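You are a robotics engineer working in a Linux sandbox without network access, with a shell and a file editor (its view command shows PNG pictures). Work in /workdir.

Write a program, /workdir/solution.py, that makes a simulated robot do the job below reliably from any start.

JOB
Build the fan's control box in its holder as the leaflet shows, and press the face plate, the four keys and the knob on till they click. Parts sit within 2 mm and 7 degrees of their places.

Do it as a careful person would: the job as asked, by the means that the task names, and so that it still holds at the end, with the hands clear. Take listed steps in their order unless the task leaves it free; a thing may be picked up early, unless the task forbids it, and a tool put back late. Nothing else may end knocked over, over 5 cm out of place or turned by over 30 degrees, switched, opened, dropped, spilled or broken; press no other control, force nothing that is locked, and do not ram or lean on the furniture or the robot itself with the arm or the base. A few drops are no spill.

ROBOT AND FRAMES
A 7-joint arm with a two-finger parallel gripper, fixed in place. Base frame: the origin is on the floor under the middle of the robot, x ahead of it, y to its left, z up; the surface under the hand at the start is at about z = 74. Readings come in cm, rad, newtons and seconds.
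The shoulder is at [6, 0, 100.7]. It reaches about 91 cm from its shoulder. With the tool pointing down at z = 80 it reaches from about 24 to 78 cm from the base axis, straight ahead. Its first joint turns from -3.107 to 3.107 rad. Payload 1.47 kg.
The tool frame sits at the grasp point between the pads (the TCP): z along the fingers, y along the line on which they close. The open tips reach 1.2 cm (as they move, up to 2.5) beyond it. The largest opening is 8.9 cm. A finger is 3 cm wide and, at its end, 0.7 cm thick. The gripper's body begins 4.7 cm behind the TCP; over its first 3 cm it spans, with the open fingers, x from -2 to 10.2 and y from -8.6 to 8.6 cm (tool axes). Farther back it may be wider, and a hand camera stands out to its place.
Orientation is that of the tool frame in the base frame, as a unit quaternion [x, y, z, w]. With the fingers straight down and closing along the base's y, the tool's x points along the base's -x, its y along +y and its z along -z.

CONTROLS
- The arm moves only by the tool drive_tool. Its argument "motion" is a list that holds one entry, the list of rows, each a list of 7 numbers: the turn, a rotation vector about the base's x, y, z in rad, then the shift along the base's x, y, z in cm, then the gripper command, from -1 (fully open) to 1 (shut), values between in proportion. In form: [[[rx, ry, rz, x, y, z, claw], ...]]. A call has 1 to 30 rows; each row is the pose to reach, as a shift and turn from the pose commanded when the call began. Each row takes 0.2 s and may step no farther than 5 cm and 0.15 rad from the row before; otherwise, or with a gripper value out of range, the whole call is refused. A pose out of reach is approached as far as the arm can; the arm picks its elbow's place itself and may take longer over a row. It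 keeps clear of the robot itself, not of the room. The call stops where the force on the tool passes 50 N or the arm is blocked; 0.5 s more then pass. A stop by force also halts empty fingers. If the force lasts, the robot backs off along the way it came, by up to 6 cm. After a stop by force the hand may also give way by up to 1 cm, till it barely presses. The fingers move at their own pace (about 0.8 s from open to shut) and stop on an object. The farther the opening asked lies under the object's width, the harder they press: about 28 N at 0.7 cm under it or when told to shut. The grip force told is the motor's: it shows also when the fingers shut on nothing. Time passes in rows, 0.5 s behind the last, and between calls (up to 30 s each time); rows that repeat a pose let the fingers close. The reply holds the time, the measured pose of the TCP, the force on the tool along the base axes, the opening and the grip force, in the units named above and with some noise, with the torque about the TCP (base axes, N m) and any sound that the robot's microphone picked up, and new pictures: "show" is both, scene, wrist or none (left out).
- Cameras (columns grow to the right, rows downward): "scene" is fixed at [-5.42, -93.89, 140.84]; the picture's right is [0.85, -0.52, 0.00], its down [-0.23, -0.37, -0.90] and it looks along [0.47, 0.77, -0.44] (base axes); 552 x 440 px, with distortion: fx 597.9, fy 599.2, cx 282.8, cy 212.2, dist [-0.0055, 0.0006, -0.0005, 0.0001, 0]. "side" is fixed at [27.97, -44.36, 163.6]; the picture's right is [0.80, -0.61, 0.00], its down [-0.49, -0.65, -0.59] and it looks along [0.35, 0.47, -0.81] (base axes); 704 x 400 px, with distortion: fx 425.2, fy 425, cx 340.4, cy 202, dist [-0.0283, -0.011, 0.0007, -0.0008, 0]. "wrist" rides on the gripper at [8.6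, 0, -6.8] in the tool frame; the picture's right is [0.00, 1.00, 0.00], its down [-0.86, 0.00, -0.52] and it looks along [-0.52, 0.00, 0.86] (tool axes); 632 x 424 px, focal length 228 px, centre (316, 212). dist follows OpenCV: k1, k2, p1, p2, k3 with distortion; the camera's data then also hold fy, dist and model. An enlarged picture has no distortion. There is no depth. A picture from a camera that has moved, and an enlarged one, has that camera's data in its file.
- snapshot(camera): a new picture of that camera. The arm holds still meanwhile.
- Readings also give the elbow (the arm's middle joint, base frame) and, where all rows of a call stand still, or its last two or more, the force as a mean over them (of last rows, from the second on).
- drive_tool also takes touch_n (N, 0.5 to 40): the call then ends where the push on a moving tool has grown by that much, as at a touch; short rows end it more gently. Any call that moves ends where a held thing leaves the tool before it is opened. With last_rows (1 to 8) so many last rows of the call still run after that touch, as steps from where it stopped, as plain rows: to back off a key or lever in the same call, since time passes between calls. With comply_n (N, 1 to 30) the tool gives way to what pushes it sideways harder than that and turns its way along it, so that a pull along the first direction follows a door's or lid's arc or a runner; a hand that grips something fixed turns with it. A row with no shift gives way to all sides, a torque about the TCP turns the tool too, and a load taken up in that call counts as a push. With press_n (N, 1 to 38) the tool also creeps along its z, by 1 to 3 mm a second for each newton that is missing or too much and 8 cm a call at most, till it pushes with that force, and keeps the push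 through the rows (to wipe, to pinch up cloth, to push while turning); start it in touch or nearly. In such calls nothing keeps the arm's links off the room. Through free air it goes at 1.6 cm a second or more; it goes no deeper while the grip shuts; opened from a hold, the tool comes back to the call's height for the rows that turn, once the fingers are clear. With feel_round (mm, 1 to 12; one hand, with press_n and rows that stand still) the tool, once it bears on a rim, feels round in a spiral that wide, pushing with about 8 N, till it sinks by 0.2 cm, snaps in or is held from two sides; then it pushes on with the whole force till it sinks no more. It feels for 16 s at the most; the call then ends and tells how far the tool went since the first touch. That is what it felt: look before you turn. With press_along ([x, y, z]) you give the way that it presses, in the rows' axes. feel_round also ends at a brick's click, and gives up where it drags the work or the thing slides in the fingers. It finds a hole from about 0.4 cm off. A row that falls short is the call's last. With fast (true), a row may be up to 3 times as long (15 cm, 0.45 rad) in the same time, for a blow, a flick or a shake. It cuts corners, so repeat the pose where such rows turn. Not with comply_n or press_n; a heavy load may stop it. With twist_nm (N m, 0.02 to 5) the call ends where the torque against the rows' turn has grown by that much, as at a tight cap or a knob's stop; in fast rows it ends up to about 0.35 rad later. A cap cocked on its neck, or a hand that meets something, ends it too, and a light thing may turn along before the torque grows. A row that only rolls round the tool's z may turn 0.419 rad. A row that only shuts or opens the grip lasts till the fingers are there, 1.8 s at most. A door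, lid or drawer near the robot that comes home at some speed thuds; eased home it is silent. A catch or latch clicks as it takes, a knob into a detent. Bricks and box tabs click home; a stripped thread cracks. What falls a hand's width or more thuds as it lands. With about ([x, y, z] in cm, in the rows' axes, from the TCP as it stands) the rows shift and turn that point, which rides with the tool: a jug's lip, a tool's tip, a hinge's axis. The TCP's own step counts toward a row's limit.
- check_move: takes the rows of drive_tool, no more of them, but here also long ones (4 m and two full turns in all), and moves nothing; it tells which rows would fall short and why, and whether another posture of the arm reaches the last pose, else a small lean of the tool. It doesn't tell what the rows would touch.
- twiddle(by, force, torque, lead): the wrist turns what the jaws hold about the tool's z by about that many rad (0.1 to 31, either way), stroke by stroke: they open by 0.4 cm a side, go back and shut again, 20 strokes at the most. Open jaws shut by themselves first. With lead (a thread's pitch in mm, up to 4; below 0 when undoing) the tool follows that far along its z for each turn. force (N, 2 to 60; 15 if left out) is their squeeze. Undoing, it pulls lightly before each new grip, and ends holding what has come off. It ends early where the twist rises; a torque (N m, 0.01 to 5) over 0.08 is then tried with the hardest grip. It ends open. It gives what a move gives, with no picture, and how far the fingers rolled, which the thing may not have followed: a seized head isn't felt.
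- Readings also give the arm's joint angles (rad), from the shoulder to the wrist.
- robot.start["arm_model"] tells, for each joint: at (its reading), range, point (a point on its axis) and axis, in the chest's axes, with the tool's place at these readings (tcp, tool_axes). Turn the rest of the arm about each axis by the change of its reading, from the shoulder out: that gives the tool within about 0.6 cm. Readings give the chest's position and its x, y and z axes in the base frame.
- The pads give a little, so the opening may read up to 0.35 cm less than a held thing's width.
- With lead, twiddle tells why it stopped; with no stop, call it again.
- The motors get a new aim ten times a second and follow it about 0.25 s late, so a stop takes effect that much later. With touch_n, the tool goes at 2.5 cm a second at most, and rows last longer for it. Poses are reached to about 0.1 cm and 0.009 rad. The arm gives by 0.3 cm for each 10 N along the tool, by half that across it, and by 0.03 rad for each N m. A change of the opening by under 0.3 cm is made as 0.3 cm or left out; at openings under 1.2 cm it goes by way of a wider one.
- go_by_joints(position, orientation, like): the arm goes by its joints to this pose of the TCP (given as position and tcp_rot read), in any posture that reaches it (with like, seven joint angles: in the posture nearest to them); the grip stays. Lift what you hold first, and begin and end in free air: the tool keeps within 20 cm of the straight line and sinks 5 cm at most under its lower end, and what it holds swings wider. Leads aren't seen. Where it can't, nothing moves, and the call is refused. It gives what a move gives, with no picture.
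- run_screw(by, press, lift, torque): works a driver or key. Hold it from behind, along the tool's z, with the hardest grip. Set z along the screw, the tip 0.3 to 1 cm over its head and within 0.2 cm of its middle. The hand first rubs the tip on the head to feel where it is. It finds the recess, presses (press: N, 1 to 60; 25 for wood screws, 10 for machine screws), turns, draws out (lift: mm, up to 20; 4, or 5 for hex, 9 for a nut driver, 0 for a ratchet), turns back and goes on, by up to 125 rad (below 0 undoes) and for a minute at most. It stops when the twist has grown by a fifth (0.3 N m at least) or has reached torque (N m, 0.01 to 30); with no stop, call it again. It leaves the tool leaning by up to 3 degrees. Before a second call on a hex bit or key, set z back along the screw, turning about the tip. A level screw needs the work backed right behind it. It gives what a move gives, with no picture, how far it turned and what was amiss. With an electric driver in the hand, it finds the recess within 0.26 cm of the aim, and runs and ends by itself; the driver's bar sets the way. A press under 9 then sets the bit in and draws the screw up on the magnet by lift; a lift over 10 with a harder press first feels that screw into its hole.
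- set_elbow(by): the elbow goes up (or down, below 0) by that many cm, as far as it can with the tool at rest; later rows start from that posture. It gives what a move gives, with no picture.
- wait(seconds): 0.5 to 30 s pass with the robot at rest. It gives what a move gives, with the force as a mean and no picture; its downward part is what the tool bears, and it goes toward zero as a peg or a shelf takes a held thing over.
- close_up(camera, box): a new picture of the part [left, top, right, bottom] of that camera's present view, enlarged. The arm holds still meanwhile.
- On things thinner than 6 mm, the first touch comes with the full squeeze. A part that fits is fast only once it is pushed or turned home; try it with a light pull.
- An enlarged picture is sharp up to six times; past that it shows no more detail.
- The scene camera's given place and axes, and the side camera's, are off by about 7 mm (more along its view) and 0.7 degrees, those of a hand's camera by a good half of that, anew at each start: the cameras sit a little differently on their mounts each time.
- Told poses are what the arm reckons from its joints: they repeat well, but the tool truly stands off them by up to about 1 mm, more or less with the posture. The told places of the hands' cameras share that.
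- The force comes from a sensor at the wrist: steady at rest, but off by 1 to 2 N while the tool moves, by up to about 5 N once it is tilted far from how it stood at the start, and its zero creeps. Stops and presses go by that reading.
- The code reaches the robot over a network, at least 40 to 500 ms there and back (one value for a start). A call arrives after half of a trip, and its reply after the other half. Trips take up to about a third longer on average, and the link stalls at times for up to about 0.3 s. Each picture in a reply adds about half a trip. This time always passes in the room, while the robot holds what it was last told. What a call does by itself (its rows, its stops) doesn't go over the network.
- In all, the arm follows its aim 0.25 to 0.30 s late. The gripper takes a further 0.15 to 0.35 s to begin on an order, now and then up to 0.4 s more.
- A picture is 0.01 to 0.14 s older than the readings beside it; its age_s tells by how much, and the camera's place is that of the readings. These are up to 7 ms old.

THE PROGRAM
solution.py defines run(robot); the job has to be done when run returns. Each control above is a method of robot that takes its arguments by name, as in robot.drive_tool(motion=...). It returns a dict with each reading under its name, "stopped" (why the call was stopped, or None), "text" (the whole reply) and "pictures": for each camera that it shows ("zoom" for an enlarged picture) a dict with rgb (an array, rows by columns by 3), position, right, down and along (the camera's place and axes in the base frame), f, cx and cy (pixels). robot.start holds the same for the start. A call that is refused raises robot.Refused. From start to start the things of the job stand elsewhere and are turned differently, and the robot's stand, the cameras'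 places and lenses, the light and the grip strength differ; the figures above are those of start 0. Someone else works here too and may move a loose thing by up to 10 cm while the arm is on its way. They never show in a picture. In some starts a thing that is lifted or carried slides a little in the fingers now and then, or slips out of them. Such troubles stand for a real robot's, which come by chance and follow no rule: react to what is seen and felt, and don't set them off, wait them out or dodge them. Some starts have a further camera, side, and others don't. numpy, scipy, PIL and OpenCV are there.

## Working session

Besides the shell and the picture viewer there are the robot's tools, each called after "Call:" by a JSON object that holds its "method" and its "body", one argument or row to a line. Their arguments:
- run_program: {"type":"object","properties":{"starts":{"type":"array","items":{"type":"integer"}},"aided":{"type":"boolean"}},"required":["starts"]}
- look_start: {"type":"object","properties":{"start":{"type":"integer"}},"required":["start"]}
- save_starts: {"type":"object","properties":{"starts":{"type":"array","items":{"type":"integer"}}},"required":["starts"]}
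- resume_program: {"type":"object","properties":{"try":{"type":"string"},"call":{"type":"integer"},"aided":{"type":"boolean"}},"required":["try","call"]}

Start 0 reads:
time: 0.0
position: [39.37, 12.79, 101.54]
tcp_rot: [0.0, 1.0, 0.0, 0.0]
force: [0.0, 0.0, 0.0]
torque: [0.0, 0.0, 0.0]
finger_gap: 8.89
grip_force: 0.0
joint angles: [1.267, -0.578, -0.726, 2.283, -0.382, 1.33, -2.419]
elbow: [5.48, -13.2, 127.39]
chest position: [-0.01, -0.0, 100.72]
chest axes: [[1.0, 0.0, 0.0], [0.0, 1.0, 0.0], [0.0, 0.0, 1.0]]
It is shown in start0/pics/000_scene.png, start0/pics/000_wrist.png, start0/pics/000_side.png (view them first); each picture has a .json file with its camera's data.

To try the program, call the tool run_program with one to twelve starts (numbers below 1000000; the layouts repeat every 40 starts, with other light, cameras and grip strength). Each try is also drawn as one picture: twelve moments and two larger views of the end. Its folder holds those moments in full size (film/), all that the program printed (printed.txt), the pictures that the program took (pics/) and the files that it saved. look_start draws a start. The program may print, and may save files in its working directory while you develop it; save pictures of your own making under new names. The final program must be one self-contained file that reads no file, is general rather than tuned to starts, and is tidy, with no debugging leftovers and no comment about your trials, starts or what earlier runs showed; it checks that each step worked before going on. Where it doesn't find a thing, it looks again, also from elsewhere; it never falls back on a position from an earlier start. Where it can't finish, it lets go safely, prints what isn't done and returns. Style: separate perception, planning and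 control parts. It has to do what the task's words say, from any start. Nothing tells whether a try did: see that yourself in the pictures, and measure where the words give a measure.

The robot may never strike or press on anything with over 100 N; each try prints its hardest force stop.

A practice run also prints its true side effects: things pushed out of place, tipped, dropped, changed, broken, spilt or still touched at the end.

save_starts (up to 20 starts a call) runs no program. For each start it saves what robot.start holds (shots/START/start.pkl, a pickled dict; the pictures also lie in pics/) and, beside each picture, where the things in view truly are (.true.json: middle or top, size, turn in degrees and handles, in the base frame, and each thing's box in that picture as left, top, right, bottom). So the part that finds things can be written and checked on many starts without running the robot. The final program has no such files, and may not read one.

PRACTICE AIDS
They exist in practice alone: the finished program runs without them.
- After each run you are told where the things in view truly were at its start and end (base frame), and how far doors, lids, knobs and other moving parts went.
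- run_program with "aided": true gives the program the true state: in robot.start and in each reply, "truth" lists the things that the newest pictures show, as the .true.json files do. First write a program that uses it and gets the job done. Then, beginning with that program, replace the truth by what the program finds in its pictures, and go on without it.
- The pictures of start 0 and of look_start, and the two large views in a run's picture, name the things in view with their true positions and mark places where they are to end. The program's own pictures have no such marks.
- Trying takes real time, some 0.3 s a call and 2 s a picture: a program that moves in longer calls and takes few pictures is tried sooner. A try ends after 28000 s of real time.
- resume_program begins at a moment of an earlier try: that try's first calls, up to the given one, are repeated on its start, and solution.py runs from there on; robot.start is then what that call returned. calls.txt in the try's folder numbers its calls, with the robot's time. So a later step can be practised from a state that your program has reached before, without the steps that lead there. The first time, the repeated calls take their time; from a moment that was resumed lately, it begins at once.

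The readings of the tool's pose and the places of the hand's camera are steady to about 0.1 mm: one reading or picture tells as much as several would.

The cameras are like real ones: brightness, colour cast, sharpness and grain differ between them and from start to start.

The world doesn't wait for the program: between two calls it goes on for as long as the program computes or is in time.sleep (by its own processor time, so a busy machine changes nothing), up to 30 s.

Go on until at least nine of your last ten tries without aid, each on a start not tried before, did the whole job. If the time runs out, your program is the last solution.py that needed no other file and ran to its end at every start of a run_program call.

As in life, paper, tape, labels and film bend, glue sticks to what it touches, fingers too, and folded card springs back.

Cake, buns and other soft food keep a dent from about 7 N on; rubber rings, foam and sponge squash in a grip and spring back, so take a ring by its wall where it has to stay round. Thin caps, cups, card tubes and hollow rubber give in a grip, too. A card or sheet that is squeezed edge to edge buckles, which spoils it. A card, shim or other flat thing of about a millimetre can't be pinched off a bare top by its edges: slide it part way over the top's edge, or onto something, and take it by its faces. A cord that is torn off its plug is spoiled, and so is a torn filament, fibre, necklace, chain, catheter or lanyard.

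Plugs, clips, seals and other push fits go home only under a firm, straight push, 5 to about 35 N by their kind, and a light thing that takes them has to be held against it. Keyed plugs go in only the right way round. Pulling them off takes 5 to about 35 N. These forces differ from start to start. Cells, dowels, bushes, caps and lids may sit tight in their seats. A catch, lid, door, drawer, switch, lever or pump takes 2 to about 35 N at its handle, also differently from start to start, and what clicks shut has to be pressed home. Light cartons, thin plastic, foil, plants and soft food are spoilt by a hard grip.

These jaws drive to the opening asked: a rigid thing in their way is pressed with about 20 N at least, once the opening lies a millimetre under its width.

```bash
cd /workdir; ls -laR . | head -50; for f in start0/pics/*.json; do echo $f; cat $f; echo; done; nproc; free -g; python3 -c "import cv2, numpy, scipy, sys; print(cv2.__version__, numpy.__version__, scipy.__version__, sys.version)"
```

```text
.:
total 16
drwxr-xr-x  4 agent agent 4096 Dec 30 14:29 .
drwxr-xr-x 22 root  root  4096 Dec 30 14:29 ..
drwxr-xr-x  2 agent agent 4096 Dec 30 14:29 pics
drwxr-xr-x  3 agent agent 4096 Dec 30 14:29 start0

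./pics:
total 8
drwxr-xr-x 2 agent agent 4096 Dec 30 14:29 .
drwxr-xr-x 4 agent agent 4096 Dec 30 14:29 ..

./start0:
total 12
drwxr-xr-x 3 agent agent 4096 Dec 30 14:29 .
drwxr-xr-x 4 agent agent 4096 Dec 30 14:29 ..
drwxr-xr-x 2 agent agent 4096 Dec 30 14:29 pics

./start0/pics:
total 1216
drwxr-xr-x 2 agent agent   4096 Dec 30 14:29 .
drwxr-xr-x 3 agent agent   4096 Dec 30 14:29 ..
-rw-r--r-- 1 agent agent    275 Jan  1  1970 000_scene.json
-rw-r--r-- 1 agent agent 372870 Jan  1  1970 000_scene.png
-rw-r--r-- 1 agent agent    275 Jan  1  1970 000_side.json
-rw-r--r-- 1 agent agent 467098 Jan  1  1970 000_side.png
-rw-r--r-- 1 agent agent    189 Jan  1  1970 000_wrist.json
-rw-r--r-- 1 agent agent 375024 Jan  1  1970 000_wrist.png
start0/pics/000_scene.json
{"position": [-5.42, -93.89, 140.84], "right": [0.8515, -0.5244, 0.0], "down": [-0.2302, -0.3738, -0.8985], "along": [0.4712, 0.765, -0.4391], "f": 597.9, "cx": 282.8, "cy": 212.2, "fy": 599.2, "dist": [-0.0055, 0.0006, -0.0005, 0.0001, 0], "model": "radial", "age_s": 0.123}
start0/pics/000_side.json
{"position": [27.97, -44.36, 163.6], "right": [0.7959, -0.6054, 0.0], "down": [-0.4909, -0.6454, -0.5851], "along": [0.3542, 0.4657, -0.8109], "f": 425.2, "cx": 340.4, "cy": 202.0, "fy": 425.0, "dist": [-0.0283, -0.011, 0.0007, -0.0008, 0], "model": "radial", "age_s": 0.123}
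start0/pics/000_wrist.json
{"position": [30.75, 12.79, 108.3], "right": [-0.0002, 1.0, 0.0003], "down": [0.8563, 0.0, 0.5164], "along": [0.5164, 0.0003, -0.8563], "f": 227.6, "cx": 316.0, "cy": 212.0, "age_s": 0.133}
2
               total        used        free      shared  buff/cache   available
Mem:               3           0           3           0           0           3
Swap:              0           0           0
4.12.0 2.3.5 1.16.1 3.13.15 (main, Aug  5 2026, 12:25:43) [GCC 15.3.0]
```

View /workdir/start0/pics/000_scene.png

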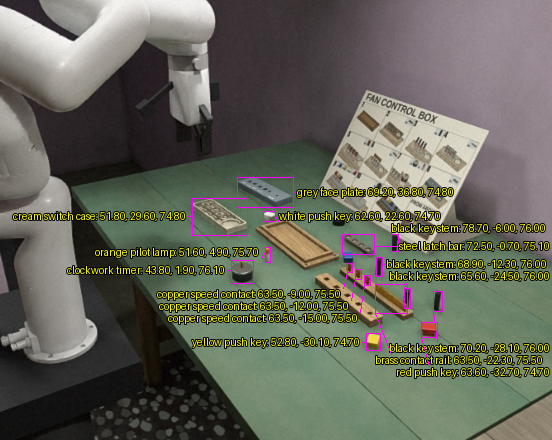

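View /workdir/start0/pics/000_wrist.png

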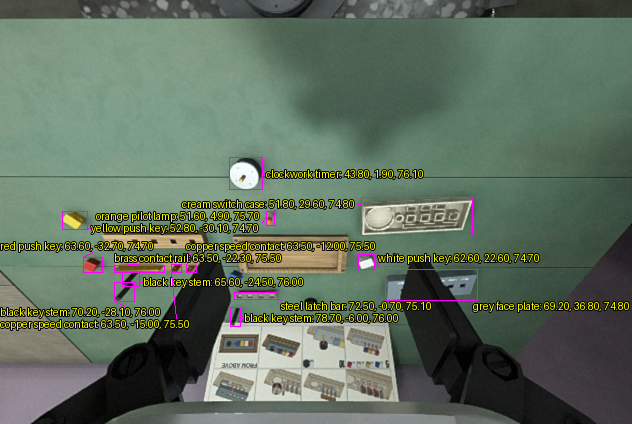

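View /workdir/start0/pics/000_side.png

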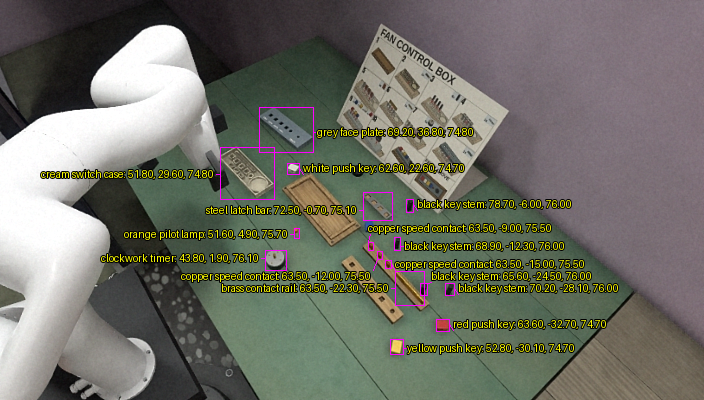

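Call:
{"method": "save_starts", "body": {
  "starts": [0,1,2,3,4,5,6,7,8,9,10,11,12,13,14,15,16,17,18,19]
}}

```text
shots/0: start.pkl, pics/000_scene.true.json, pics/000_wrist.true.json, pics/000_side.true.json
shots/1: start.pkl, pics/000_scene.true.json, pics/000_wrist.true.json, pics/000_side.true.json
shots/2: start.pkl, pics/000_scene.true.json, pics/000_wrist.true.json, pics/000_side.true.json
shots/3: start.pkl, pics/000_scene.true.json, pics/000_wrist.true.json, pics/000_side.true.json
shots/4: start.pkl, pics/000_scene.true.json, pics/000_wrist.true.json, pics/000_side.true.json
shots/5: start.pkl, pics/000_scene.true.json, pics/000_wrist.true.json, pics/000_side.true.json
shots/6: start.pkl, pics/000_scene.true.json, pics/000_wrist.true.json, pics/000_side.true.json
shots/7: start.pkl, pics/000_scene.true.json, pics/000_wrist.true.json, pics/000_side.true.json
shots/8: start.pkl, pics/000_scene.true.json, pics/000_wrist.true.json, pics/000_side.true.json
shots/9: start.pkl, pics/000_scene.true.json, pics/000_wrist.true.json, pics/000_side.true.json
shots/10: start.pkl, pics/000_scene.true.json, pics/000_wrist.true.json, pics/000_side.true.json
shots/11: start.pkl, pics/000_scene.true.json, pics/000_wrist.true.json, pics/000_side.true.json
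shots/12: start.pkl, pics/000_scene.true.json, pics/000_wrist.true.json, pics/000_side.true.json
shots/13: start.pkl, pics/000_scene.true.json, pics/000_wrist.true.json, pics/000_side.true.json
shots/14: start.pkl, pics/000_scene.true.json, pics/000_wrist.true.json, pics/000_side.true.json
shots/15: start.pkl, pics/000_scene.true.json, pics/000_wrist.true.json, pics/000_side.true.json
shots/16: start.pkl, pics/000_scene.true.json, pics/000_wrist.true.json, pics/000_side.true.json
shots/17: start.pkl, pics/000_scene.true.json, pics/000_wrist.true.json, pics/000_side.true.json
shots/18: start.pkl, pics/000_scene.true.json, pics/000_wrist.true.json, pics/000_side.true.json
shots/19: start.pkl, pics/000_scene.true.json, pics/000_wrist.true.json, pics/000_side.true.json
```

```bash
cd /workdir; ls shots | head -30; ls -la shots/0 shots/0/* ; ls pics | head; cat shots/0/pics/*wrist*.true.json 2>/dev/null | head -c 9000
```

```text
0
1
10
11
12
13
14
15
16
17
18
19
2
3
4
5
6
7
8
9
-rw-r--r-- 1 agent agent 2380603 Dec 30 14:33 shots/0/start.pkl

shots/0:
total 2340
drwxr-xr-x  3 agent agent    4096 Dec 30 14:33 .
drwxr-xr-x 22 agent agent    4096 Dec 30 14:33 ..
drwxr-xr-x  2 agent agent    4096 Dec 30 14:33 pics
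-rw-r--r--  1 agent agent 2380603 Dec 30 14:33 start.pkl

shots/0/pics:
total 1196
drwxr-xr-x 2 agent agent   4096 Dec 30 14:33 .
drwxr-xr-x 3 agent agent   4096 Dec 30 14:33 ..
-rw-r--r-- 1 agent agent    275 Jan  1  1970 000_scene.json
-rw-r--r-- 1 agent agent 360425 Jan  1  1970 000_scene.png
-rw-r--r-- 1 agent agent   2705 Jan  1  1970 000_scene.true.json
-rw-r--r-- 1 agent agent    275 Jan  1  1970 000_side.json
-rw-r--r-- 1 agent agent 462563 Jan  1  1970 000_side.png
-rw-r--r-- 1 agent agent   2705 Jan  1  1970 000_side.true.json
-rw-r--r-- 1 agent agent    189 Jan  1  1970 000_wrist.json
-rw-r--r-- 1 agent agent 367830 Jan  1  1970 000_wrist.png
-rw-r--r-- 1 agent agent   2644 Jan  1  1970 000_wrist.true.json
{"time_s": 0.0, "things": [{"name": "cream switch case", "centre": [51.8, 29.6, 74.8], "size": [17.6, 5.8, 1.6], "yaw": -86.0, "tilt": 0, "foot_top_z": [74.0, 75.6], "box": [361, 197, 472, 235]}, {"name": "black key stem", "centre": [78.7, -6.0, 76.0], "size": [1.0, 1.0, 4.0], "yaw": -19.0, "tilt": 0, "foot_top_z": [74.0, 78.0], "box": [230, 307, 240, 326]}, {"name": "black key stem", "centre": [68.9, -12.3, 76.0], "size": [1.0, 1.0, 4.0], "yaw": -54.0, "tilt": 0, "foot_top_z": [74.0, 78.0]}, {"name": "black key stem", "centre": [65.6, -24.5, 76.0], "size": [1.0, 1.0, 4.0], "yaw": 41.0, "tilt": 0, "foot_top_z": [74.0, 78.0], "box": [122, 272, 139, 286]}, {"name": "black key stem", "centre": [70.2, -28.1, 76.0], "size": [1.0, 1.0, 4.0], "yaw": 124.0, "tilt": 0, "foot_top_z": [74.0, 78.0], "box": [114, 282, 134, 301]}, {"name": "orange pilot lamp", "centre": [51.6, 4.9, 75.7], "size": [0.9, 0.9, 3.4], "yaw": 81.0, "tilt": 0, "foot_top_z": [74.0, 77.4], "box": [266, 211, 274, 225]}, {"name": "steel latch bar", "centre": [72.5, -0.7, 75.1], "size": [9.2, 2.0, 0.4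], "yaw": -89.0, "tilt": 0, "foot_top_z": [74.9, 75.3], "box": [234, 292, 277, 299]}, {"name": "copper speed contact", "centre": [63.5, -9.0, 75.5], "size": [1.2, 0.5, 2.3], "yaw": -90.0, "tilt": 0, "foot_top_z": [74.4, 76.7]}, {"name": "copper speed contact", "centre": [63.5, -12.0, 75.5], "size": [1.2, 0.5, 2.3], "yaw": -90.0, "tilt": 0, "foot_top_z": [74.4, 76.7], "box": [186, 265, 196, 272]}, {"name": "copper speed contact", "centre": [63.5, -15.0, 75.5], "size": [1.2, 0.5, 2.3], "yaw": -90.0, "tilt": 0, "foot_top_z": [74.4, 76.7], "box": [171, 264, 181, 272]}, {"name": "brass contact rail", "centre": [63.5, -22.3, 75.5], "size": [8.8, 0.4, 2.3], "yaw": -90.0, "tilt": 0, "foot_top_z": [74.4, 76.7], "box": [114, 265, 164, 272]}, {"name": "clockwork timer", "centre": [43.8, 1.9, 76.1], "size": [4.4, 4.4, 4.1], "yaw": 119.0, "tilt": 0, "foot_top_z": [74.0, 78.1], "box": [229, 157, 262, 189]}, {"name": "grey face plate", "centre": [69.2, 36.8, 74.8], "size": [17.6, 5.8, 1.7], "yaw": -83.0, "tilt": 0, "foot_top_z": [74.0, 75.7], "box": [385, 269, 477, 300]}, {"name": "red push key", "centre": [63.6, -32.7, 74.7], "size": [2.0, 2.6, 1.5], "yaw": -129.0, "tilt": 0, "foot_top_z": [74.0, 75.5], "box": [83, 257, 102, 272]}, {"name": "white push key", "centre": [62.6, 22.6, 74.7], "size": [2.0, 2.6, 1.5], "yaw": -154.0, "tilt": 0, "foot_top_z": [74.0, 75.5], "box": [358, 254, 374, 269]}, {"name": "yellow push key", "centre": [52.8, -30.1, 74.7], "size": [2.0, 2.6, 1.5], "yaw": -52.0, "tilt": 0, "foot_top_z": [74.0, 75.5], "box": [62, 211, 87, 229]}]}
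```

```bash
cd /workdir; python3 -c "
import pickle, json
s=pickle.load(open('shots/0/start.pkl','rb'))
for k,v in s.items():
    if k=='pictures':
        for c,p in v.items(): print(c,{a:(b.shape if a=='rgb' else b) for a,b in p.items()})
    else: print(k,v)
"
python3 - <<'E'
import json,glob
for s in range(20):
    names={}
    for c in ['scene','wrist','side']:
        try: d=json.load(open(f'/workdir/shots/{s}/pics/000_{c}.true.json'))
        except: continue
        for t in d['things']: names[(t['name'],tuple(t['centre']))]=t
    print('--',s,len(names))
    if s<4:
      for t in names.values(): print('   ',t['name'],t['centre'],t['size'],t['yaw'],t['tilt'],t['foot_top_z'], [k for k in t if k not in ('name','centre','size','yaw','tilt','foot_top_z','box')])
E
```

```text
stopped None
text time: 0.0
position: [39.37, 12.79, 101.54]
tcp_rot: [0.0, 1.0, 0.0, 0.0]
force: [0.0, 0.0, 0.0]
torque: [0.0, 0.0, 0.0]
finger_gap: 8.89
grip_force: 0.0
joint angles: [1.267, -0.578, -0.726, 2.283, -0.382, 1.33, -2.419]
elbow: [5.48, -13.2, 127.39]
chest position: [-0.01, -0.0, 100.72]
chest axes: [[1.0, 0.0, 0.0], [0.0, 1.0, 0.0], [0.0, 0.0, 1.0]]
time 0.0
position [39.37, 12.79, 101.54]
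tcp_rot [0.0, 1.0, 0.0, 0.0]
force [0.0, 0.0, 0.0]
torque [0.0, 0.0, 0.0]
finger_gap 8.89
grip_force 0.0
joint angles [1.267, -0.578, -0.726, 2.283, -0.382, 1.33, -2.419]
elbow [5.48, -13.2, 127.39]
chest position [-0.01, -0.0, 100.72]
chest axes [[1.0, 0.0, 0.0], [0.0, 1.0, 0.0], [0.0, 0.0, 1.0]]
scene {'position': array([ -5.42, -93.89, 140.84]), 'right': array([ 0.8515, -0.5244,  0.    ]), 'down': array([-0.2302, -0.3738, -0.8985]), 'along': array([ 0.4712,  0.765 , -0.4391]), 'f': 597.9, 'cx': 282.8, 'cy': 212.2, 'fy': 599.2, 'dist': array([-0.0055,  0.0006, -0.0005,  0.0001,  0.    ]), 'model': 'radial', 'age_s': 0.123, 'rgb': (440, 552, 3)}
wrist {'position': array([ 30.75,  12.79, 108.3 ]), 'right': array([-2.e-04,  1.e+00,  3.e-04]), 'down': array([0.8563, 0.    , 0.5164]), 'along': array([ 5.164e-01,  3.000e-04, -8.563e-01]), 'f': 227.6, 'cx': 316.0, 'cy': 212.0, 'age_s': 0.133, 'rgb': (424, 632, 3)}
side {'position': array([ 27.97, -44.36, 163.6 ]), 'right': array([ 0.7959, -0.6054,  0.    ]), 'down': array([-0.4909, -0.6454, -0.5851]), 'along': array([ 0.3542,  0.4657, -0.8109]), 'f': 425.2, 'cx': 340.4, 'cy': 202.0, 'fy': 425.0, 'dist': array([-0.0283, -0.011 ,  0.0007, -0.0008,  0.    ]), 'model': 'radial', 'age_s': 0.123, 'rgb': (400, 704, 3)}
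arm_model {'at': [1.26641, -0.57823, -0.72658, 2.28272, -0.38258, 1.33046, -2.4192], 'range': [[-3.05433, 3.05433], [-2.02458, 2.05949], [-3.05433, 3.05433], [-0.05236, 3.15905], [-3.05433, 3.05433], [-1.65806, 3.10669], [-3.05433, 3.05433]], 'point': [[6.0, 0.0, 0.0], [6.0, 0.0, 0.0], [1.2, -15.28, 24.54], [5.51, -13.19, 26.68], [33.67, 7.76, 25.52], [33.67, 7.76, 25.52], [39.38, 12.78, 15.82]], 'axis': [[0.0, 0.0, 1.0], [-0.954, 0.2997, 0.0], [-0.1638, -0.5215, 0.8374], [-0.5464, 0.7547, 0.3631], [0.7289, 0.642, -0.2378], [-0.6609, 0.7505, 0.0006], [-0.0002, 0.0006, -1.0]], 'slides': [False, False, False, False, False, False, False], 'tcp': [39.37, 12.79, 0.84], 'tool_axes': [[-1.0, 0.0003, 0.0002], [0.0003, 1.0, 0.0006], [-0.0002, 0.0006, -1.0]]}
-- 0 16
    cream switch case [51.8, 29.6, 74.8] [17.6, 5.8, 1.6] -86.0 0 [74.0, 75.6] []
    black key stem [78.7, -6.0, 76.0] [1.0, 1.0, 4.0] -19.0 0 [74.0, 78.0] []
    black key stem [68.9, -12.3, 76.0] [1.0, 1.0, 4.0] -54.0 0 [74.0, 78.0] []
    black key stem [65.6, -24.5, 76.0] [1.0, 1.0, 4.0] 41.0 0 [74.0, 78.0] []
    black key stem [70.2, -28.1, 76.0] [1.0, 1.0, 4.0] 124.0 0 [74.0, 78.0] []
    orange pilot lamp [51.6, 4.9, 75.7] [0.9, 0.9, 3.4] 81.0 0 [74.0, 77.4] []
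    steel latch bar [72.5, -0.7, 75.1] [9.2, 2.0, 0.4] -89.0 0 [74.9, 75.3] []
    copper speed contact [63.5, -9.0, 75.5] [1.2, 0.5, 2.3] -90.0 0 [74.4, 76.7] []
    copper speed contact [63.5, -12.0, 75.5] [1.2, 0.5, 2.3] -90.0 0 [74.4, 76.7] []
    copper speed contact [63.5, -15.0, 75.5] [1.2, 0.5, 2.3] -90.0 0 [74.4, 76.7] []
    brass contact rail [63.5, -22.3, 75.5] [8.8, 0.4, 2.3] -90.0 0 [74.4, 76.7] []
    clockwork timer [43.8, 1.9, 76.1] [4.4, 4.4, 4.1] 119.0 0 [74.0, 78.1] []
    grey face plate [69.2, 36.8, 74.8] [17.6, 5.8, 1.7] -83.0 0 [74.0, 75.7] []
    red push key [63.6, -32.7, 74.7] [2.0, 2.6, 1.5] -129.0 0 [74.0, 75.5] []
    white push key [62.6, 22.6, 74.7] [2.0, 2.6, 1.5] -154.0 0 [74.0, 75.5] []
    yellow push key [52.8, -30.1, 74.7] [2.0, 2.6, 1.5] -52.0 0 [74.0, 75.5] []
-- 1 16
    cream switch case [36.6, 26.4, 74.8] [17.6, 5.8, 1.6] 91.0 0 [74.0, 75.6] []
    black key stem [74.5, 7.9, 76.0] [1.0, 1.0, 4.0] 78.0 0 [74.0, 78.0] []
    black key stem [65.5, -11.5, 76.0] [1.0, 1.0, 4.0] -69.0 0 [74.0, 78.0] []
    black key stem [43.8, -18.6, 76.0] [1.0, 1.0, 4.0] 21.0 0 [74.0, 78.0] []
    black key stem [63.7, -17.7, 76.0] [1.0, 1.0, 4.0] -57.0 0 [74.0, 78.0] []
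    orange pilot lamp [64.9, -6.6, 75.7] [0.9, 0.9, 3.4] 2.0 0 [74.0, 77.4] []
    steel latch bar [63.9, 4.2, 74.2] [9.2, 2.0, 0.4] -95.0 0 [74.0, 74.4] []
    copper speed contact [58.5, -9.0, 75.5] [1.2, 0.5, 2.3] -90.0 0 [74.4, 76.7] []
    copper speed contact [58.5, -12.0, 75.5] [1.2, 0.5, 2.3] -90.0 0 [74.4, 76.7] []
    copper speed contact [58.5, -15.0, 75.5] [1.2, 0.5, 2.3] -90.0 0 [74.4, 76.7] []
    brass contact rail [58.5, -22.3, 75.5] [8.8, 0.4, 2.3] -90.0 0 [74.4, 76.7] []
    clockwork timer [46.3, 4.3, 76.1] [4.4, 4.4, 4.1] 61.0 0 [74.0, 78.1] []
    grey face plate [68.6, 22.9, 74.8] [17.6, 5.8, 1.7] -58.0 0 [74.0, 75.7] []
    red push key [42.6, -7.0, 74.7] [2.0, 2.6, 1.5] -127.0 0 [74.0, 75.5] []
    white push key [42.4, -23.1, 74.7] [2.0, 2.6, 1.5] 103.0 0 [74.0, 75.5] []
    yellow push key [70.3, -15.6, 74.7] [2.0, 2.6, 1.5] -45.0 0 [74.0, 75.5] []
-- 2 16
    cream switch case [45.7, 29.5, 74.8] [17.6, 5.8, 1.6] -172.0 0 [74.0, 75.6] []
    black key stem [66.5, 27.5, 76.0] [1.0, 1.0, 4.0] 46.0 0 [74.0, 78.0] []
    black key stem [54.1, -19.2, 76.0] [1.0, 1.0, 4.0] 97.0 0 [74.0, 78.0] []
    black key stem [66.3, 11.3, 76.0] [1.0, 1.0, 4.0] -113.0 0 [74.0, 78.0] []
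    black key stem [46.6, 4.7, 76.0] [1.0, 1.0, 4.0] -166.0 0 [74.0, 78.0] []
    orange pilot lamp [64.5, -2.5, 75.7] [0.9, 0.9, 3.4] -135.0 0 [74.0, 77.4] []
    steel latch bar [73.2, 8.0, 74.2] [9.2, 2.0, 0.4] -98.0 0 [74.0, 74.4] []
    copper speed contact [58.5, -4.0, 75.5] [1.2, 0.5, 2.3] -90.0 0 [74.4, 76.7] []
    copper speed contact [58.5, -7.0, 75.5] [1.2, 0.5, 2.3] -90.0 0 [74.4, 76.7] []
    copper speed contact [58.5, -10.0, 75.5] [1.2, 0.5, 2.3] -90.0 0 [74.4, 76.7] []
    brass contact rail [58.5, -17.3, 75.5] [8.8, 0.4, 2.3] -90.0 0 [74.4, 76.7] []
    clockwork timer [41.0, 3.1, 76.1] [4.4, 4.4, 4.1] -32.0 0 [74.0, 78.1] []
    grey face plate [60.1, 47.9, 74.8] [17.6, 5.8, 1.7] 92.0 0 [74.0, 75.7] []
    red push key [49.0, 0.4, 74.7] [2.0, 2.6, 1.5] 76.0 0 [74.0, 75.5] []
    white push key [64.1, -14.3, 74.7] [2.0, 2.6, 1.5] 20.0 0 [74.0, 75.5] []
    yellow push key [55.2, -26.7, 74.7] [2.0, 2.6, 1.5] -60.0 0 [74.0, 75.5] []
-- 3 16
    cream switch case [37.6, 17.3, 74.8] [17.6, 5.8, 1.6] -90.0 0 [74.0, 75.6] []
    black key stem [48.8, 11.5, 76.0] [1.0, 1.0, 4.0] -7.0 0 [74.0, 78.0] []
    black key stem [66.2, -5.2, 76.0] [1.0, 1.0, 4.0] 152.0 0 [74.0, 78.0] []
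    black key stem [41.7, 4.7, 76.0] [1.0, 1.0, 4.0] -8.0 0 [74.0, 78.0] []
    black key stem [70.9, 5.9, 76.0] [1.0, 1.0, 4.0] -162.0 0 [74.0, 78.0] []
    orange pilot lamp [59.1, -0.3, 75.7] [0.9, 0.9, 3.4] -115.0 0 [74.0, 77.4] []
    steel latch bar [67.4, 4.3, 75.1] [9.2, 2.0, 0.4] -89.0 0 [74.9, 75.3] []
    copper speed contact [58.5, -4.0, 75.5] [1.2, 0.5, 2.3] -90.0 0 [74.4, 76.7] []
    copper speed contact [58.5, -7.0, 75.5] [1.2, 0.5, 2.3] -90.0 0 [74.4, 76.7] []
    copper speed contact [58.5, -10.0, 75.5] [1.2, 0.5, 2.3] -90.0 0 [74.4, 76.7] []
    brass contact rail [58.5, -17.3, 75.5] [8.8, 0.4, 2.3] -90.0 0 [74.4, 76.7] []
    clockwork timer [47.3, 32.0, 76.1] [4.4, 4.4, 4.1] -98.0 0 [74.0, 78.1] []
    grey face plate [60.8, 39.6, 74.8] [17.6, 5.8, 1.7] -13.0 0 [74.0, 75.7] []
    red push key [62.2, -28.0, 74.7] [2.0, 2.6, 1.5] -152.0 0 [74.0, 75.5] []
    white push key [74.6, 14.8, 74.7] [2.0, 2.6, 1.5] 98.0 0 [74.0, 75.5] []
    yellow push key [65.5, 19.1, 74.7] [2.0, 2.6, 1.5] -124.0 0 [74.0, 75.5] []
-- 4 16
-- 5 16
-- 6 16
-- 7 16
-- 8 16
-- 9 16
-- 10 16
-- 11 16
-- 12 16
-- 13 16
-- 14 16
-- 15 16
-- 16 16
-- 17 16
-- 18 16
-- 19 16
```

```bash
mkdir -p /workdir/dev /workdir/v; cd /workdir; cat > solution.py <<'E'
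import numpy as np, pickle
from PIL import Image
def run(robot):
    print(robot.start['text'])
    print([m for m in dir(robot) if not m.startswith('_')])
    r = robot.close_up(camera='scene', box=[320, 80, 500, 260])
    print(r['text'])
    r = robot.close_up(camera='side', box=[330, 15, 520, 215])
    print(r['text'])
    r = robot.close_up(camera='wrist', box=[200, 310, 400, 410])
    print(r['text'])
    print({k:(v.shape if k=='rgb' else v) for k,v in r['pictures']['zoom'].items()})
    r = robot.close_up(camera='wrist', box=[220, 190, 360, 320])
    print({k:(v.shape if k=='rgb' else v) for k,v in r['pictures']['zoom'].items()})
    r = robot.close_up(camera='wrist', box=[350, 180, 490, 310])
    r = robot.close_up(camera='wrist', box=[60, 200, 220, 310])
E
```

```text
(no output)
```

Call:
{"method": "run_program", "body": {
  "starts": [0],
  "aided": true
}}

```text
start 0: the program ran to its end; ended at 1 s after 6 calls; force stops 0; side effects: none; picture: runs/002_start0/film.png
truly, at the start (base frame, cm): cream switch case middle [51.8, 29.6, 74.8], turned -86.0 degrees; black key stem middle [78.7, -6.0, 76.0], turned -19.0 degrees; black key stem middle [68.9, -12.3, 76.0], turned -54.0 degrees; black key stem middle [65.6, -24.5, 76.0], turned 41.0 degrees; black key stem middle [70.2, -28.1, 76.0], turned 124.0 degrees; orange pilot lamp middle [51.6, 4.9, 75.7], turned 81.0 degrees; steel latch bar middle [72.5, -0.7, 75.1], turned -89.0 degrees; copper speed contact middle [63.5, -9.0, 75.5], turned -90.0 degrees; copper speed contact middle [63.5, -12.0, 75.5], turned -90.0 degrees; copper speed contact middle [63.5, -15.0, 75.5], turned -90.0 degrees; brass contact rail middle [63.5, -22.3, 75.5], turned -90.0 degrees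; clockwork timer middle [43.8, 1.9, 76.1], turned 119.0 degrees; grey face plate middle [69.2, 36.8, 74.8], turned -83.0 degrees; red push key middle [63.6, -32.7, 74.7], turned -129.0 degrees; white push key middle [62.6, 22.6, 74.7], turned -154.0 degrees; yellow push key middle [52.8, -30.1, 74.7], turned -52.0 degrees
truly, at the end (base frame, cm): cream switch case middle [51.8, 29.6, 74.8], turned -86.0 degrees; black key stem middle [78.7, -6.0, 76.0], turned -19.0 degrees; black key stem middle [68.9, -12.3, 76.0], turned -54.0 degrees; black key stem middle [65.6, -24.5, 76.0], turned 41.0 degrees; black key stem middle [70.2, -28.1, 76.0], turned 124.0 degrees; orange pilot lamp middle [51.6, 4.9, 75.7], turned 81.0 degrees; steel latch bar middle [72.5, -0.7, 75.1], turned -89.0 degrees; copper speed contact middle [63.5, -9.0, 75.5], turned -90.0 degrees; copper speed contact middle [63.5, -12.0, 75.5], turned -90.0 degrees; copper speed contact middle [63.5, -15.0, 75.5], turned -90.0 degrees; brass contact rail middle [63.5, -22.3, 75.5], turned -90.0 degrees; clockwork timer middle [43.8, 1.9, 76.1], turned 119.0 degrees; grey face plate middle [69.2, 36.8, 74.8], turned -83.0 degrees; red push key middle [63.6, -32.7, 74.7], turned -129.0 degrees; white push key middle [62.6, 22.6, 74.7], turned -154.0 degrees; yellow push key middle [52.8, -30.1, 74.7], turned -52.0 degrees
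time: 0.0
position: [39.37, 12.79, 101.54]
tcp_rot: [0.0, 1.0, 0.0, 0.0]
force: [0.0, 0.0, 0.0]
torque: [0.0, 0.0, 0.0]
finger_gap: 8.89
grip_force: 0.0
joint angles: [1.267, -0.578, -0.726, 2.283, -0.382, 1.33, -2.419]
elbow: [5.48, -13.2, 127.39]
chest position: [-0.01, -0.0, 100.72]
chest axes: [[1.0, 0.0, 0.0], [0.0, 1.0, 0.0], [0.0, 0.0, 1.0]]
['Refused', 'start']
2.46 times; it has an f, cx and cy of its own
1.96 times; it has an f, cx and cy of its own
3.16 times; it has an f, cx and cy of its own
{'position': array([ 30.74,  12.79, 108.3 ]), 'right': array([-4.e-04,  1.e+00,  1.e-04]), 'down': array([8.564e-01, 3.000e-04, 5.163e-01]), 'along': array([ 5.163e-01,  3.000e-04, -8.564e-01]), 'f': 719.1, 'cx': 366.6, 'cy': -245.9, 'age_s': 0.117, 'rgb': (424, 632, 3)}
{'position': array([ 30.74,  12.79, 108.3 ]), 'right': array([-3.e-04,  1.e+00,  2.e-04]), 'down': array([8.564e-01, 2.000e-04, 5.163e-01]), 'along': array([ 5.163e-01,  3.000e-04, -8.564e-01]), 'f': 742.2, 'cx': 400.8, 'cy': 71.8, 'age_s': 0.111, 'rgb': (424, 632, 3)}
```

```bash
cd /workdir; ls -R runs | head -60; cat runs/002_start0/calls.txt
```

```text
runs:
002_start0

runs/002_start0:
calls.txt
film
film.png
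pics
printed.txt
solution.py

runs/002_start0/film:
00_0s.png
01_0s.png
02_0s.png
03_0s.png
04_0s.png
05_0s.png
06_1s.png
07_1s.png
08_1s.png
09_1s.png
10_1s.png
11_1s.png

runs/002_start0/pics:
000_scene.json
000_scene.png
000_side.json
000_side.png
000_wrist.json
000_wrist.png
001_zoom.json
001_zoom.png
002_zoom.json
002_zoom.png
003_zoom.json
003_zoom.png
004_zoom.json
004_zoom.png
005_zoom.json
005_zoom.png
006_zoom.json
006_zoom.png
1 0.1 s close_up
2 0.2 s close_up
3 0.3 s close_up
4 0.5 s close_up
5 0.7 s close_up
6 0.8 s close_up
```

View /workdir/runs/002_start0/film.png

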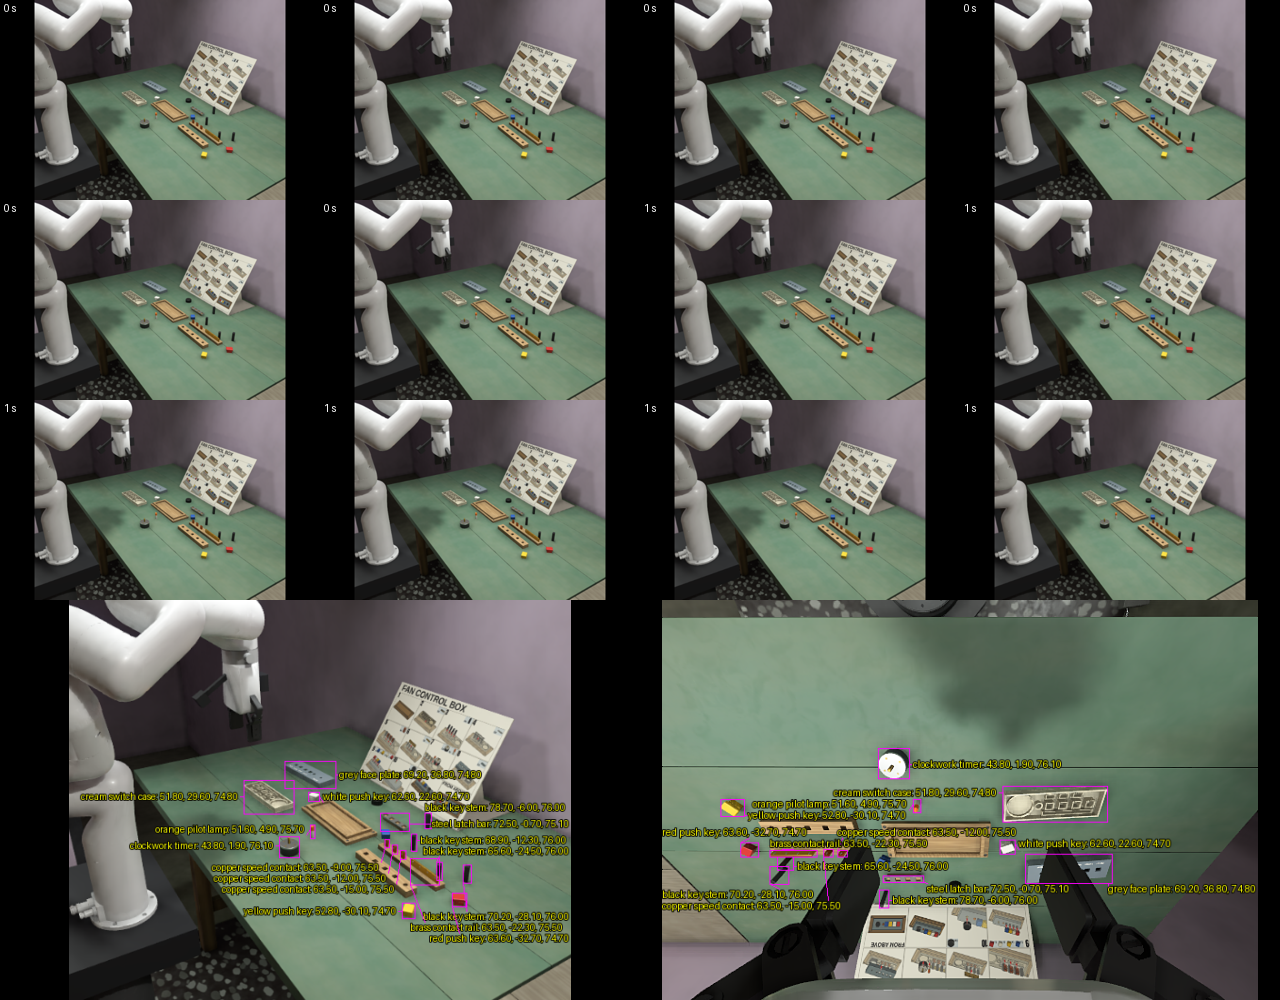

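View /workdir/runs/002_start0/pics/001_zoom.png

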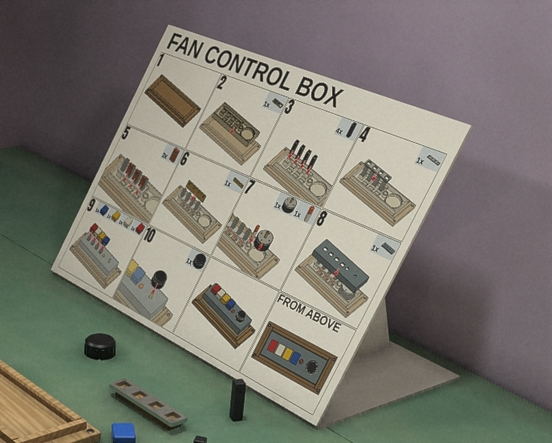

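View /workdir/runs/002_start0/pics/004_zoom.png

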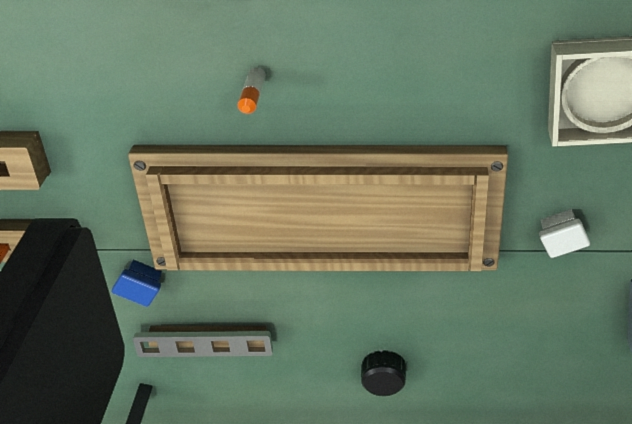

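View /workdir/runs/002_start0/pics/005_zoom.png

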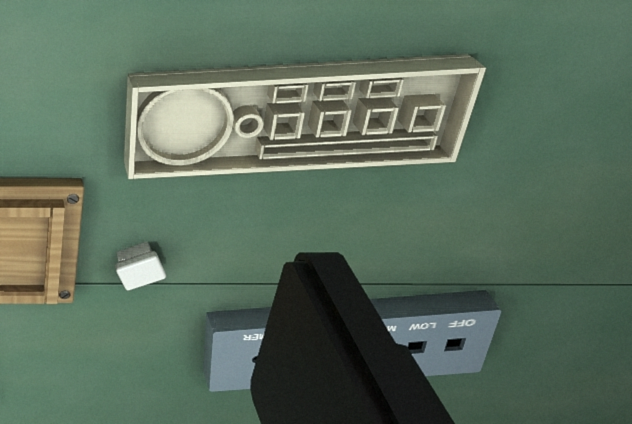

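View /workdir/runs/002_start0/pics/006_zoom.png

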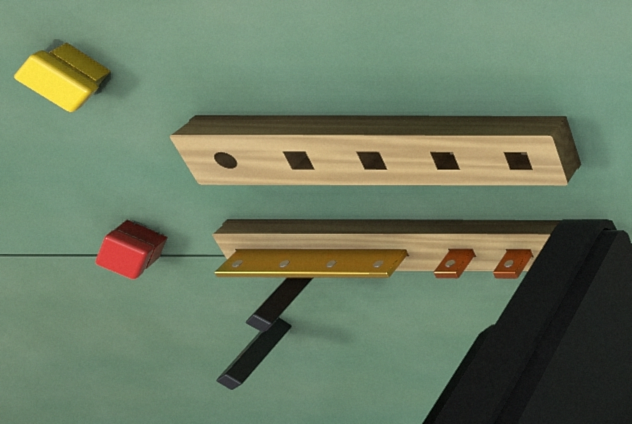

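```bash
cd /workdir; cat > dev/base.py <<'E'
import numpy as np, pickle, time
import cv2
from scipy.spatial.transform import Rotation as Rot
DOWN = Rot.from_quat([0,1,0,0])
def down(yaw, pitch=0.0):
    return Rot.from_euler('z', yaw, degrees=True) * Rot.from_euler('y', pitch, degrees=True) * DOWN
class Arm:
    def __init__(s, robot):
        s.r = robot; s.last = robot.start
        s.p = np.array(robot.start['position'], float); s.R = Rot.from_quat(robot.start['tcp_rot']); s.claw=-1.0
    def go(s, p=None, R=None, claw=None, step=4.0, astep=0.14, hold=0, **kw):
        p = s.p if p is None else np.array(p, float); R = s.R if R is None else R
        claw = s.claw if claw is None else claw
        while True:
            d = p - s.p; rv = (R * s.R.inv()).as_rotvec()
            n = max(1, int(np.ceil(max(np.linalg.norm(d)/step, np.linalg.norm(rv)/astep))))
            m = min(n, 30-hold)
            rows = [[*(rv*k/n), *(d*k/n), claw] for k in range(1, m+1)]
            rows += [rows[-1]]*hold
            r = s.r.drive_tool(motion=[[[float(x) for x in row] for row in rows]], **kw)
            s.last = r; s.claw = claw
            if r['stopped']:
                s.p = np.array(r['position']); s.R = Rot.from_quat(r['tcp_rot']); return r
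            s.p = s.p + d*m/n; s.R = Rot.from_rotvec(rv*m/n) * s.R
            if m == n: return r
E
cat dev/base.py - > solution.py <<'E'
def run(robot):
    a = Arm(robot)
    r = a.go([66, 8, 96], down(0,-45), show='wrist')
    print(r['text'])
    print(r.keys())
    r = robot.close_up(camera='wrist', box=[160, 100, 470, 310])
E
```

```text
(no output)
```

Call:
{"method": "run_program", "body": {
  "starts": [0],
  "aided": true
}}

```text
start 0: the program ran to its end; ended at 2 s after 2 calls; force stops 0; side effects: none; picture: runs/003_start0/film.png
truly, at the start (base frame, cm): cream switch case middle [51.8, 29.6, 74.8], turned -86.0 degrees; black key stem middle [78.7, -6.0, 76.0], turned -19.0 degrees; black key stem middle [68.9, -12.3, 76.0], turned -54.0 degrees; black key stem middle [65.6, -24.5, 76.0], turned 41.0 degrees; black key stem middle [70.2, -28.1, 76.0], turned 124.0 degrees; orange pilot lamp middle [51.6, 4.9, 75.7], turned 81.0 degrees; steel latch bar middle [72.5, -0.7, 75.1], turned -89.0 degrees; copper speed contact middle [63.5, -9.0, 75.5], turned -90.0 degrees; copper speed contact middle [63.5, -12.0, 75.5], turned -90.0 degrees; copper speed contact middle [63.5, -15.0, 75.5], turned -90.0 degrees; brass contact rail middle [63.5, -22.3, 75.5], turned -90.0 degrees; clockwork timer middle [43.8, 1.9, 76.1], turned 119.0 degrees; grey face plate middle [69.2, 36.8, 74.8], turned -83.0 degrees; red push key middle [63.6, -32.7, 74.7], turned -129.0 degrees; white push key middle [62.6, 22.6, 74.7], turned -154.0 degrees; yellow push key middle [52.8, -30.1, 74.7], turned -52.0 degrees
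truly, at the end (base frame, cm): cream switch case middle [51.8, 29.6, 74.8], turned -86.0 degrees; black key stem middle [78.7, -6.0, 76.0], turned -19.0 degrees; black key stem middle [68.9, -12.3, 76.0], turned -54.0 degrees; black key stem middle [65.6, -24.5, 76.0], turned 41.0 degrees; black key stem middle [70.2, -28.1, 76.0], turned 124.0 degrees; orange pilot lamp middle [51.6, 4.9, 75.7], turned 81.0 degrees; steel latch bar middle [72.5, -0.7, 75.1], turned -89.0 degrees; copper speed contact middle [63.5, -9.0, 75.5], turned -90.0 degrees; copper speed contact middle [63.5, -12.0, 75.5], turned -90.0 degrees; copper speed contact middle [63.5, -15.0, 75.5], turned -90.0 degrees; brass contact rail middle [63.5, -22.3, 75.5], turned -90.0 degrees; clockwork timer middle [43.8, 1.9, 76.1], turned 119.0 degrees; grey face plate middle [69.2, 36.8, 74.8], turned -83.0 degrees; red push key middle [63.6, -32.7, 74.7], turned -129.0 degrees; white push key middle [62.6, 22.6, 74.7], turned -154.0 degrees; yellow push key middle [52.8, -30.1, 74.7], turned -52.0 degrees
time: 2.2
position: [66.04, 8.0, 96.01]
tcp_rot: [0.0, 0.925, -0.001, 0.381]
force: [-0.3, 0.2, 0.0]
torque: [-0.02, 0.0, 0.01]
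finger_gap: 8.89
grip_force: 0.0
joint angles: [0.901, 0.201, -0.775, 2.274, -0.049, -0.049, -2.899]
elbow: [14.82, 5.2, 128.71]
joints allow a turn about the tool's z of: [6.283, -0.873]
chest position: [0.0, -0.0, 100.72]
chest axes: [[1.0, 0.0, 0.0], [0.0, 1.0, 0.0], [0.0, 0.0, 1.0]]
dict_keys(['stopped', 'text', 'time', 'position', 'tcp_rot', 'force', 'torque', 'finger_gap', 'grip_force', 'joint angles', 'elbow', "joints allow a turn about the tool's z of", 'chest position', 'chest axes', 'truth', 'pictures'])
```

View /workdir/runs/003_start0/pics/001_wrist.png

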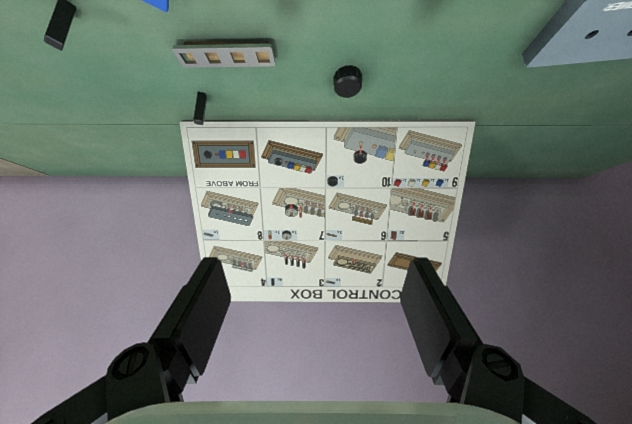

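View /workdir/runs/003_start0/pics/002_zoom.png

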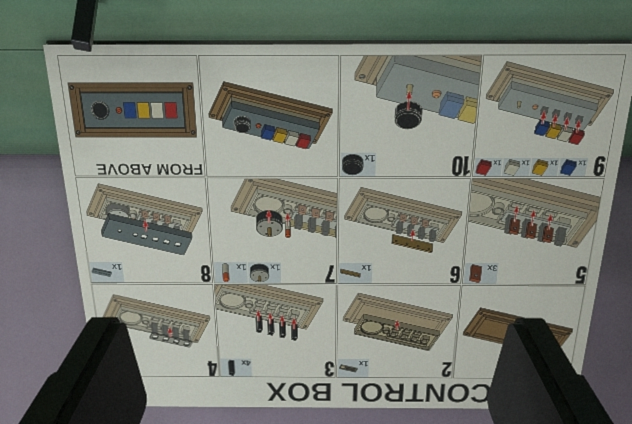

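```bash
cd /workdir; cat dev/base.py - > solution.py <<'E'
def run(robot):
    a = Arm(robot)
    r = a.go([72, 8, 103], down(0,-50), show='wrist')
    r = a.go([76, 8, 105], down(0,-50), show='wrist')
    cam = r['pictures']['wrist']
    # leaflet corners from the earlier view are not needed: tile the picture
    for y0 in (20, 85, 150):
        for x0 in (150, 235, 320, 405):
            robot.close_up(camera='wrist', box=[x0, y0, x0+105, y0+70])
E
```

```text
(no output)
```

Call:
{"method": "run_program", "body": {
  "starts": [0]
}}

```text
start 0: the program ran to its end; ended at 5 s after 14 calls; force stops 0; side effects: none; picture: runs/004_start0/film.png
truly, at the start (base frame, cm): cream switch case middle [51.8, 29.6, 74.8], turned -86.0 degrees; black key stem middle [78.7, -6.0, 76.0], turned -19.0 degrees; black key stem middle [68.9, -12.3, 76.0], turned -54.0 degrees; black key stem middle [65.6, -24.5, 76.0], turned 41.0 degrees; black key stem middle [70.2, -28.1, 76.0], turned 124.0 degrees; orange pilot lamp middle [51.6, 4.9, 75.7], turned 81.0 degrees; steel latch bar middle [72.5, -0.7, 75.1], turned -89.0 degrees; copper speed contact middle [63.5, -9.0, 75.5], turned -90.0 degrees; copper speed contact middle [63.5, -12.0, 75.5], turned -90.0 degrees; copper speed contact middle [63.5, -15.0, 75.5], turned -90.0 degrees; brass contact rail middle [63.5, -22.3, 75.5], turned -90.0 degrees; clockwork timer middle [43.8, 1.9, 76.1], turned 119.0 degrees; grey face plate middle [69.2, 36.8, 74.8], turned -83.0 degrees; red push key middle [63.6, -32.7, 74.7], turned -129.0 degrees; white push key middle [62.6, 22.6, 74.7], turned -154.0 degrees; yellow push key middle [52.8, -30.1, 74.7], turned -52.0 degrees
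truly, at the end (base frame, cm): cream switch case middle [51.8, 29.6, 74.8], turned -86.0 degrees; black key stem middle [78.7, -6.0, 76.0], turned -19.0 degrees; black key stem middle [68.9, -12.3, 76.0], turned -54.0 degrees; black key stem middle [65.6, -24.5, 76.0], turned 41.0 degrees; black key stem middle [70.2, -28.1, 76.0], turned 124.0 degrees; orange pilot lamp middle [51.6, 4.9, 75.7], turned 81.0 degrees; steel latch bar middle [72.5, -0.7, 75.1], turned -89.0 degrees; copper speed contact middle [63.5, -9.0, 75.5], turned -90.0 degrees; copper speed contact middle [63.5, -12.0, 75.5], turned -90.0 degrees; copper speed contact middle [63.5, -15.0, 75.5], turned -90.0 degrees; brass contact rail middle [63.5, -22.3, 75.5], turned -90.0 degrees; clockwork timer middle [43.8, 1.9, 76.1], turned 119.0 degrees; grey face plate middle [69.2, 36.8, 74.8], turned -83.0 degrees; red push key middle [63.6, -32.7, 74.7], turned -129.0 degrees; white push key middle [62.6, 22.6, 74.7], turned -154.0 degrees; yellow push key middle [52.8, -30.1, 74.7], turned -52.0 degrees
```

```bash
cd /workdir; python3 - <<'E'
from PIL import Image
import glob
fs=sorted(glob.glob('runs/004_start0/pics/*zoom.png'))
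ims=[Image.open(f).rotate(180) for f in fs][::-1]
for k in range(3):
    M=Image.new('RGB',(1264,848))
    for i in range(4): M.paste(ims[k*4+i],((i%2)*632,(i//2)*424))
    M.save(f'v/leaf{k}.png')
E
```

```text
(no output)
```

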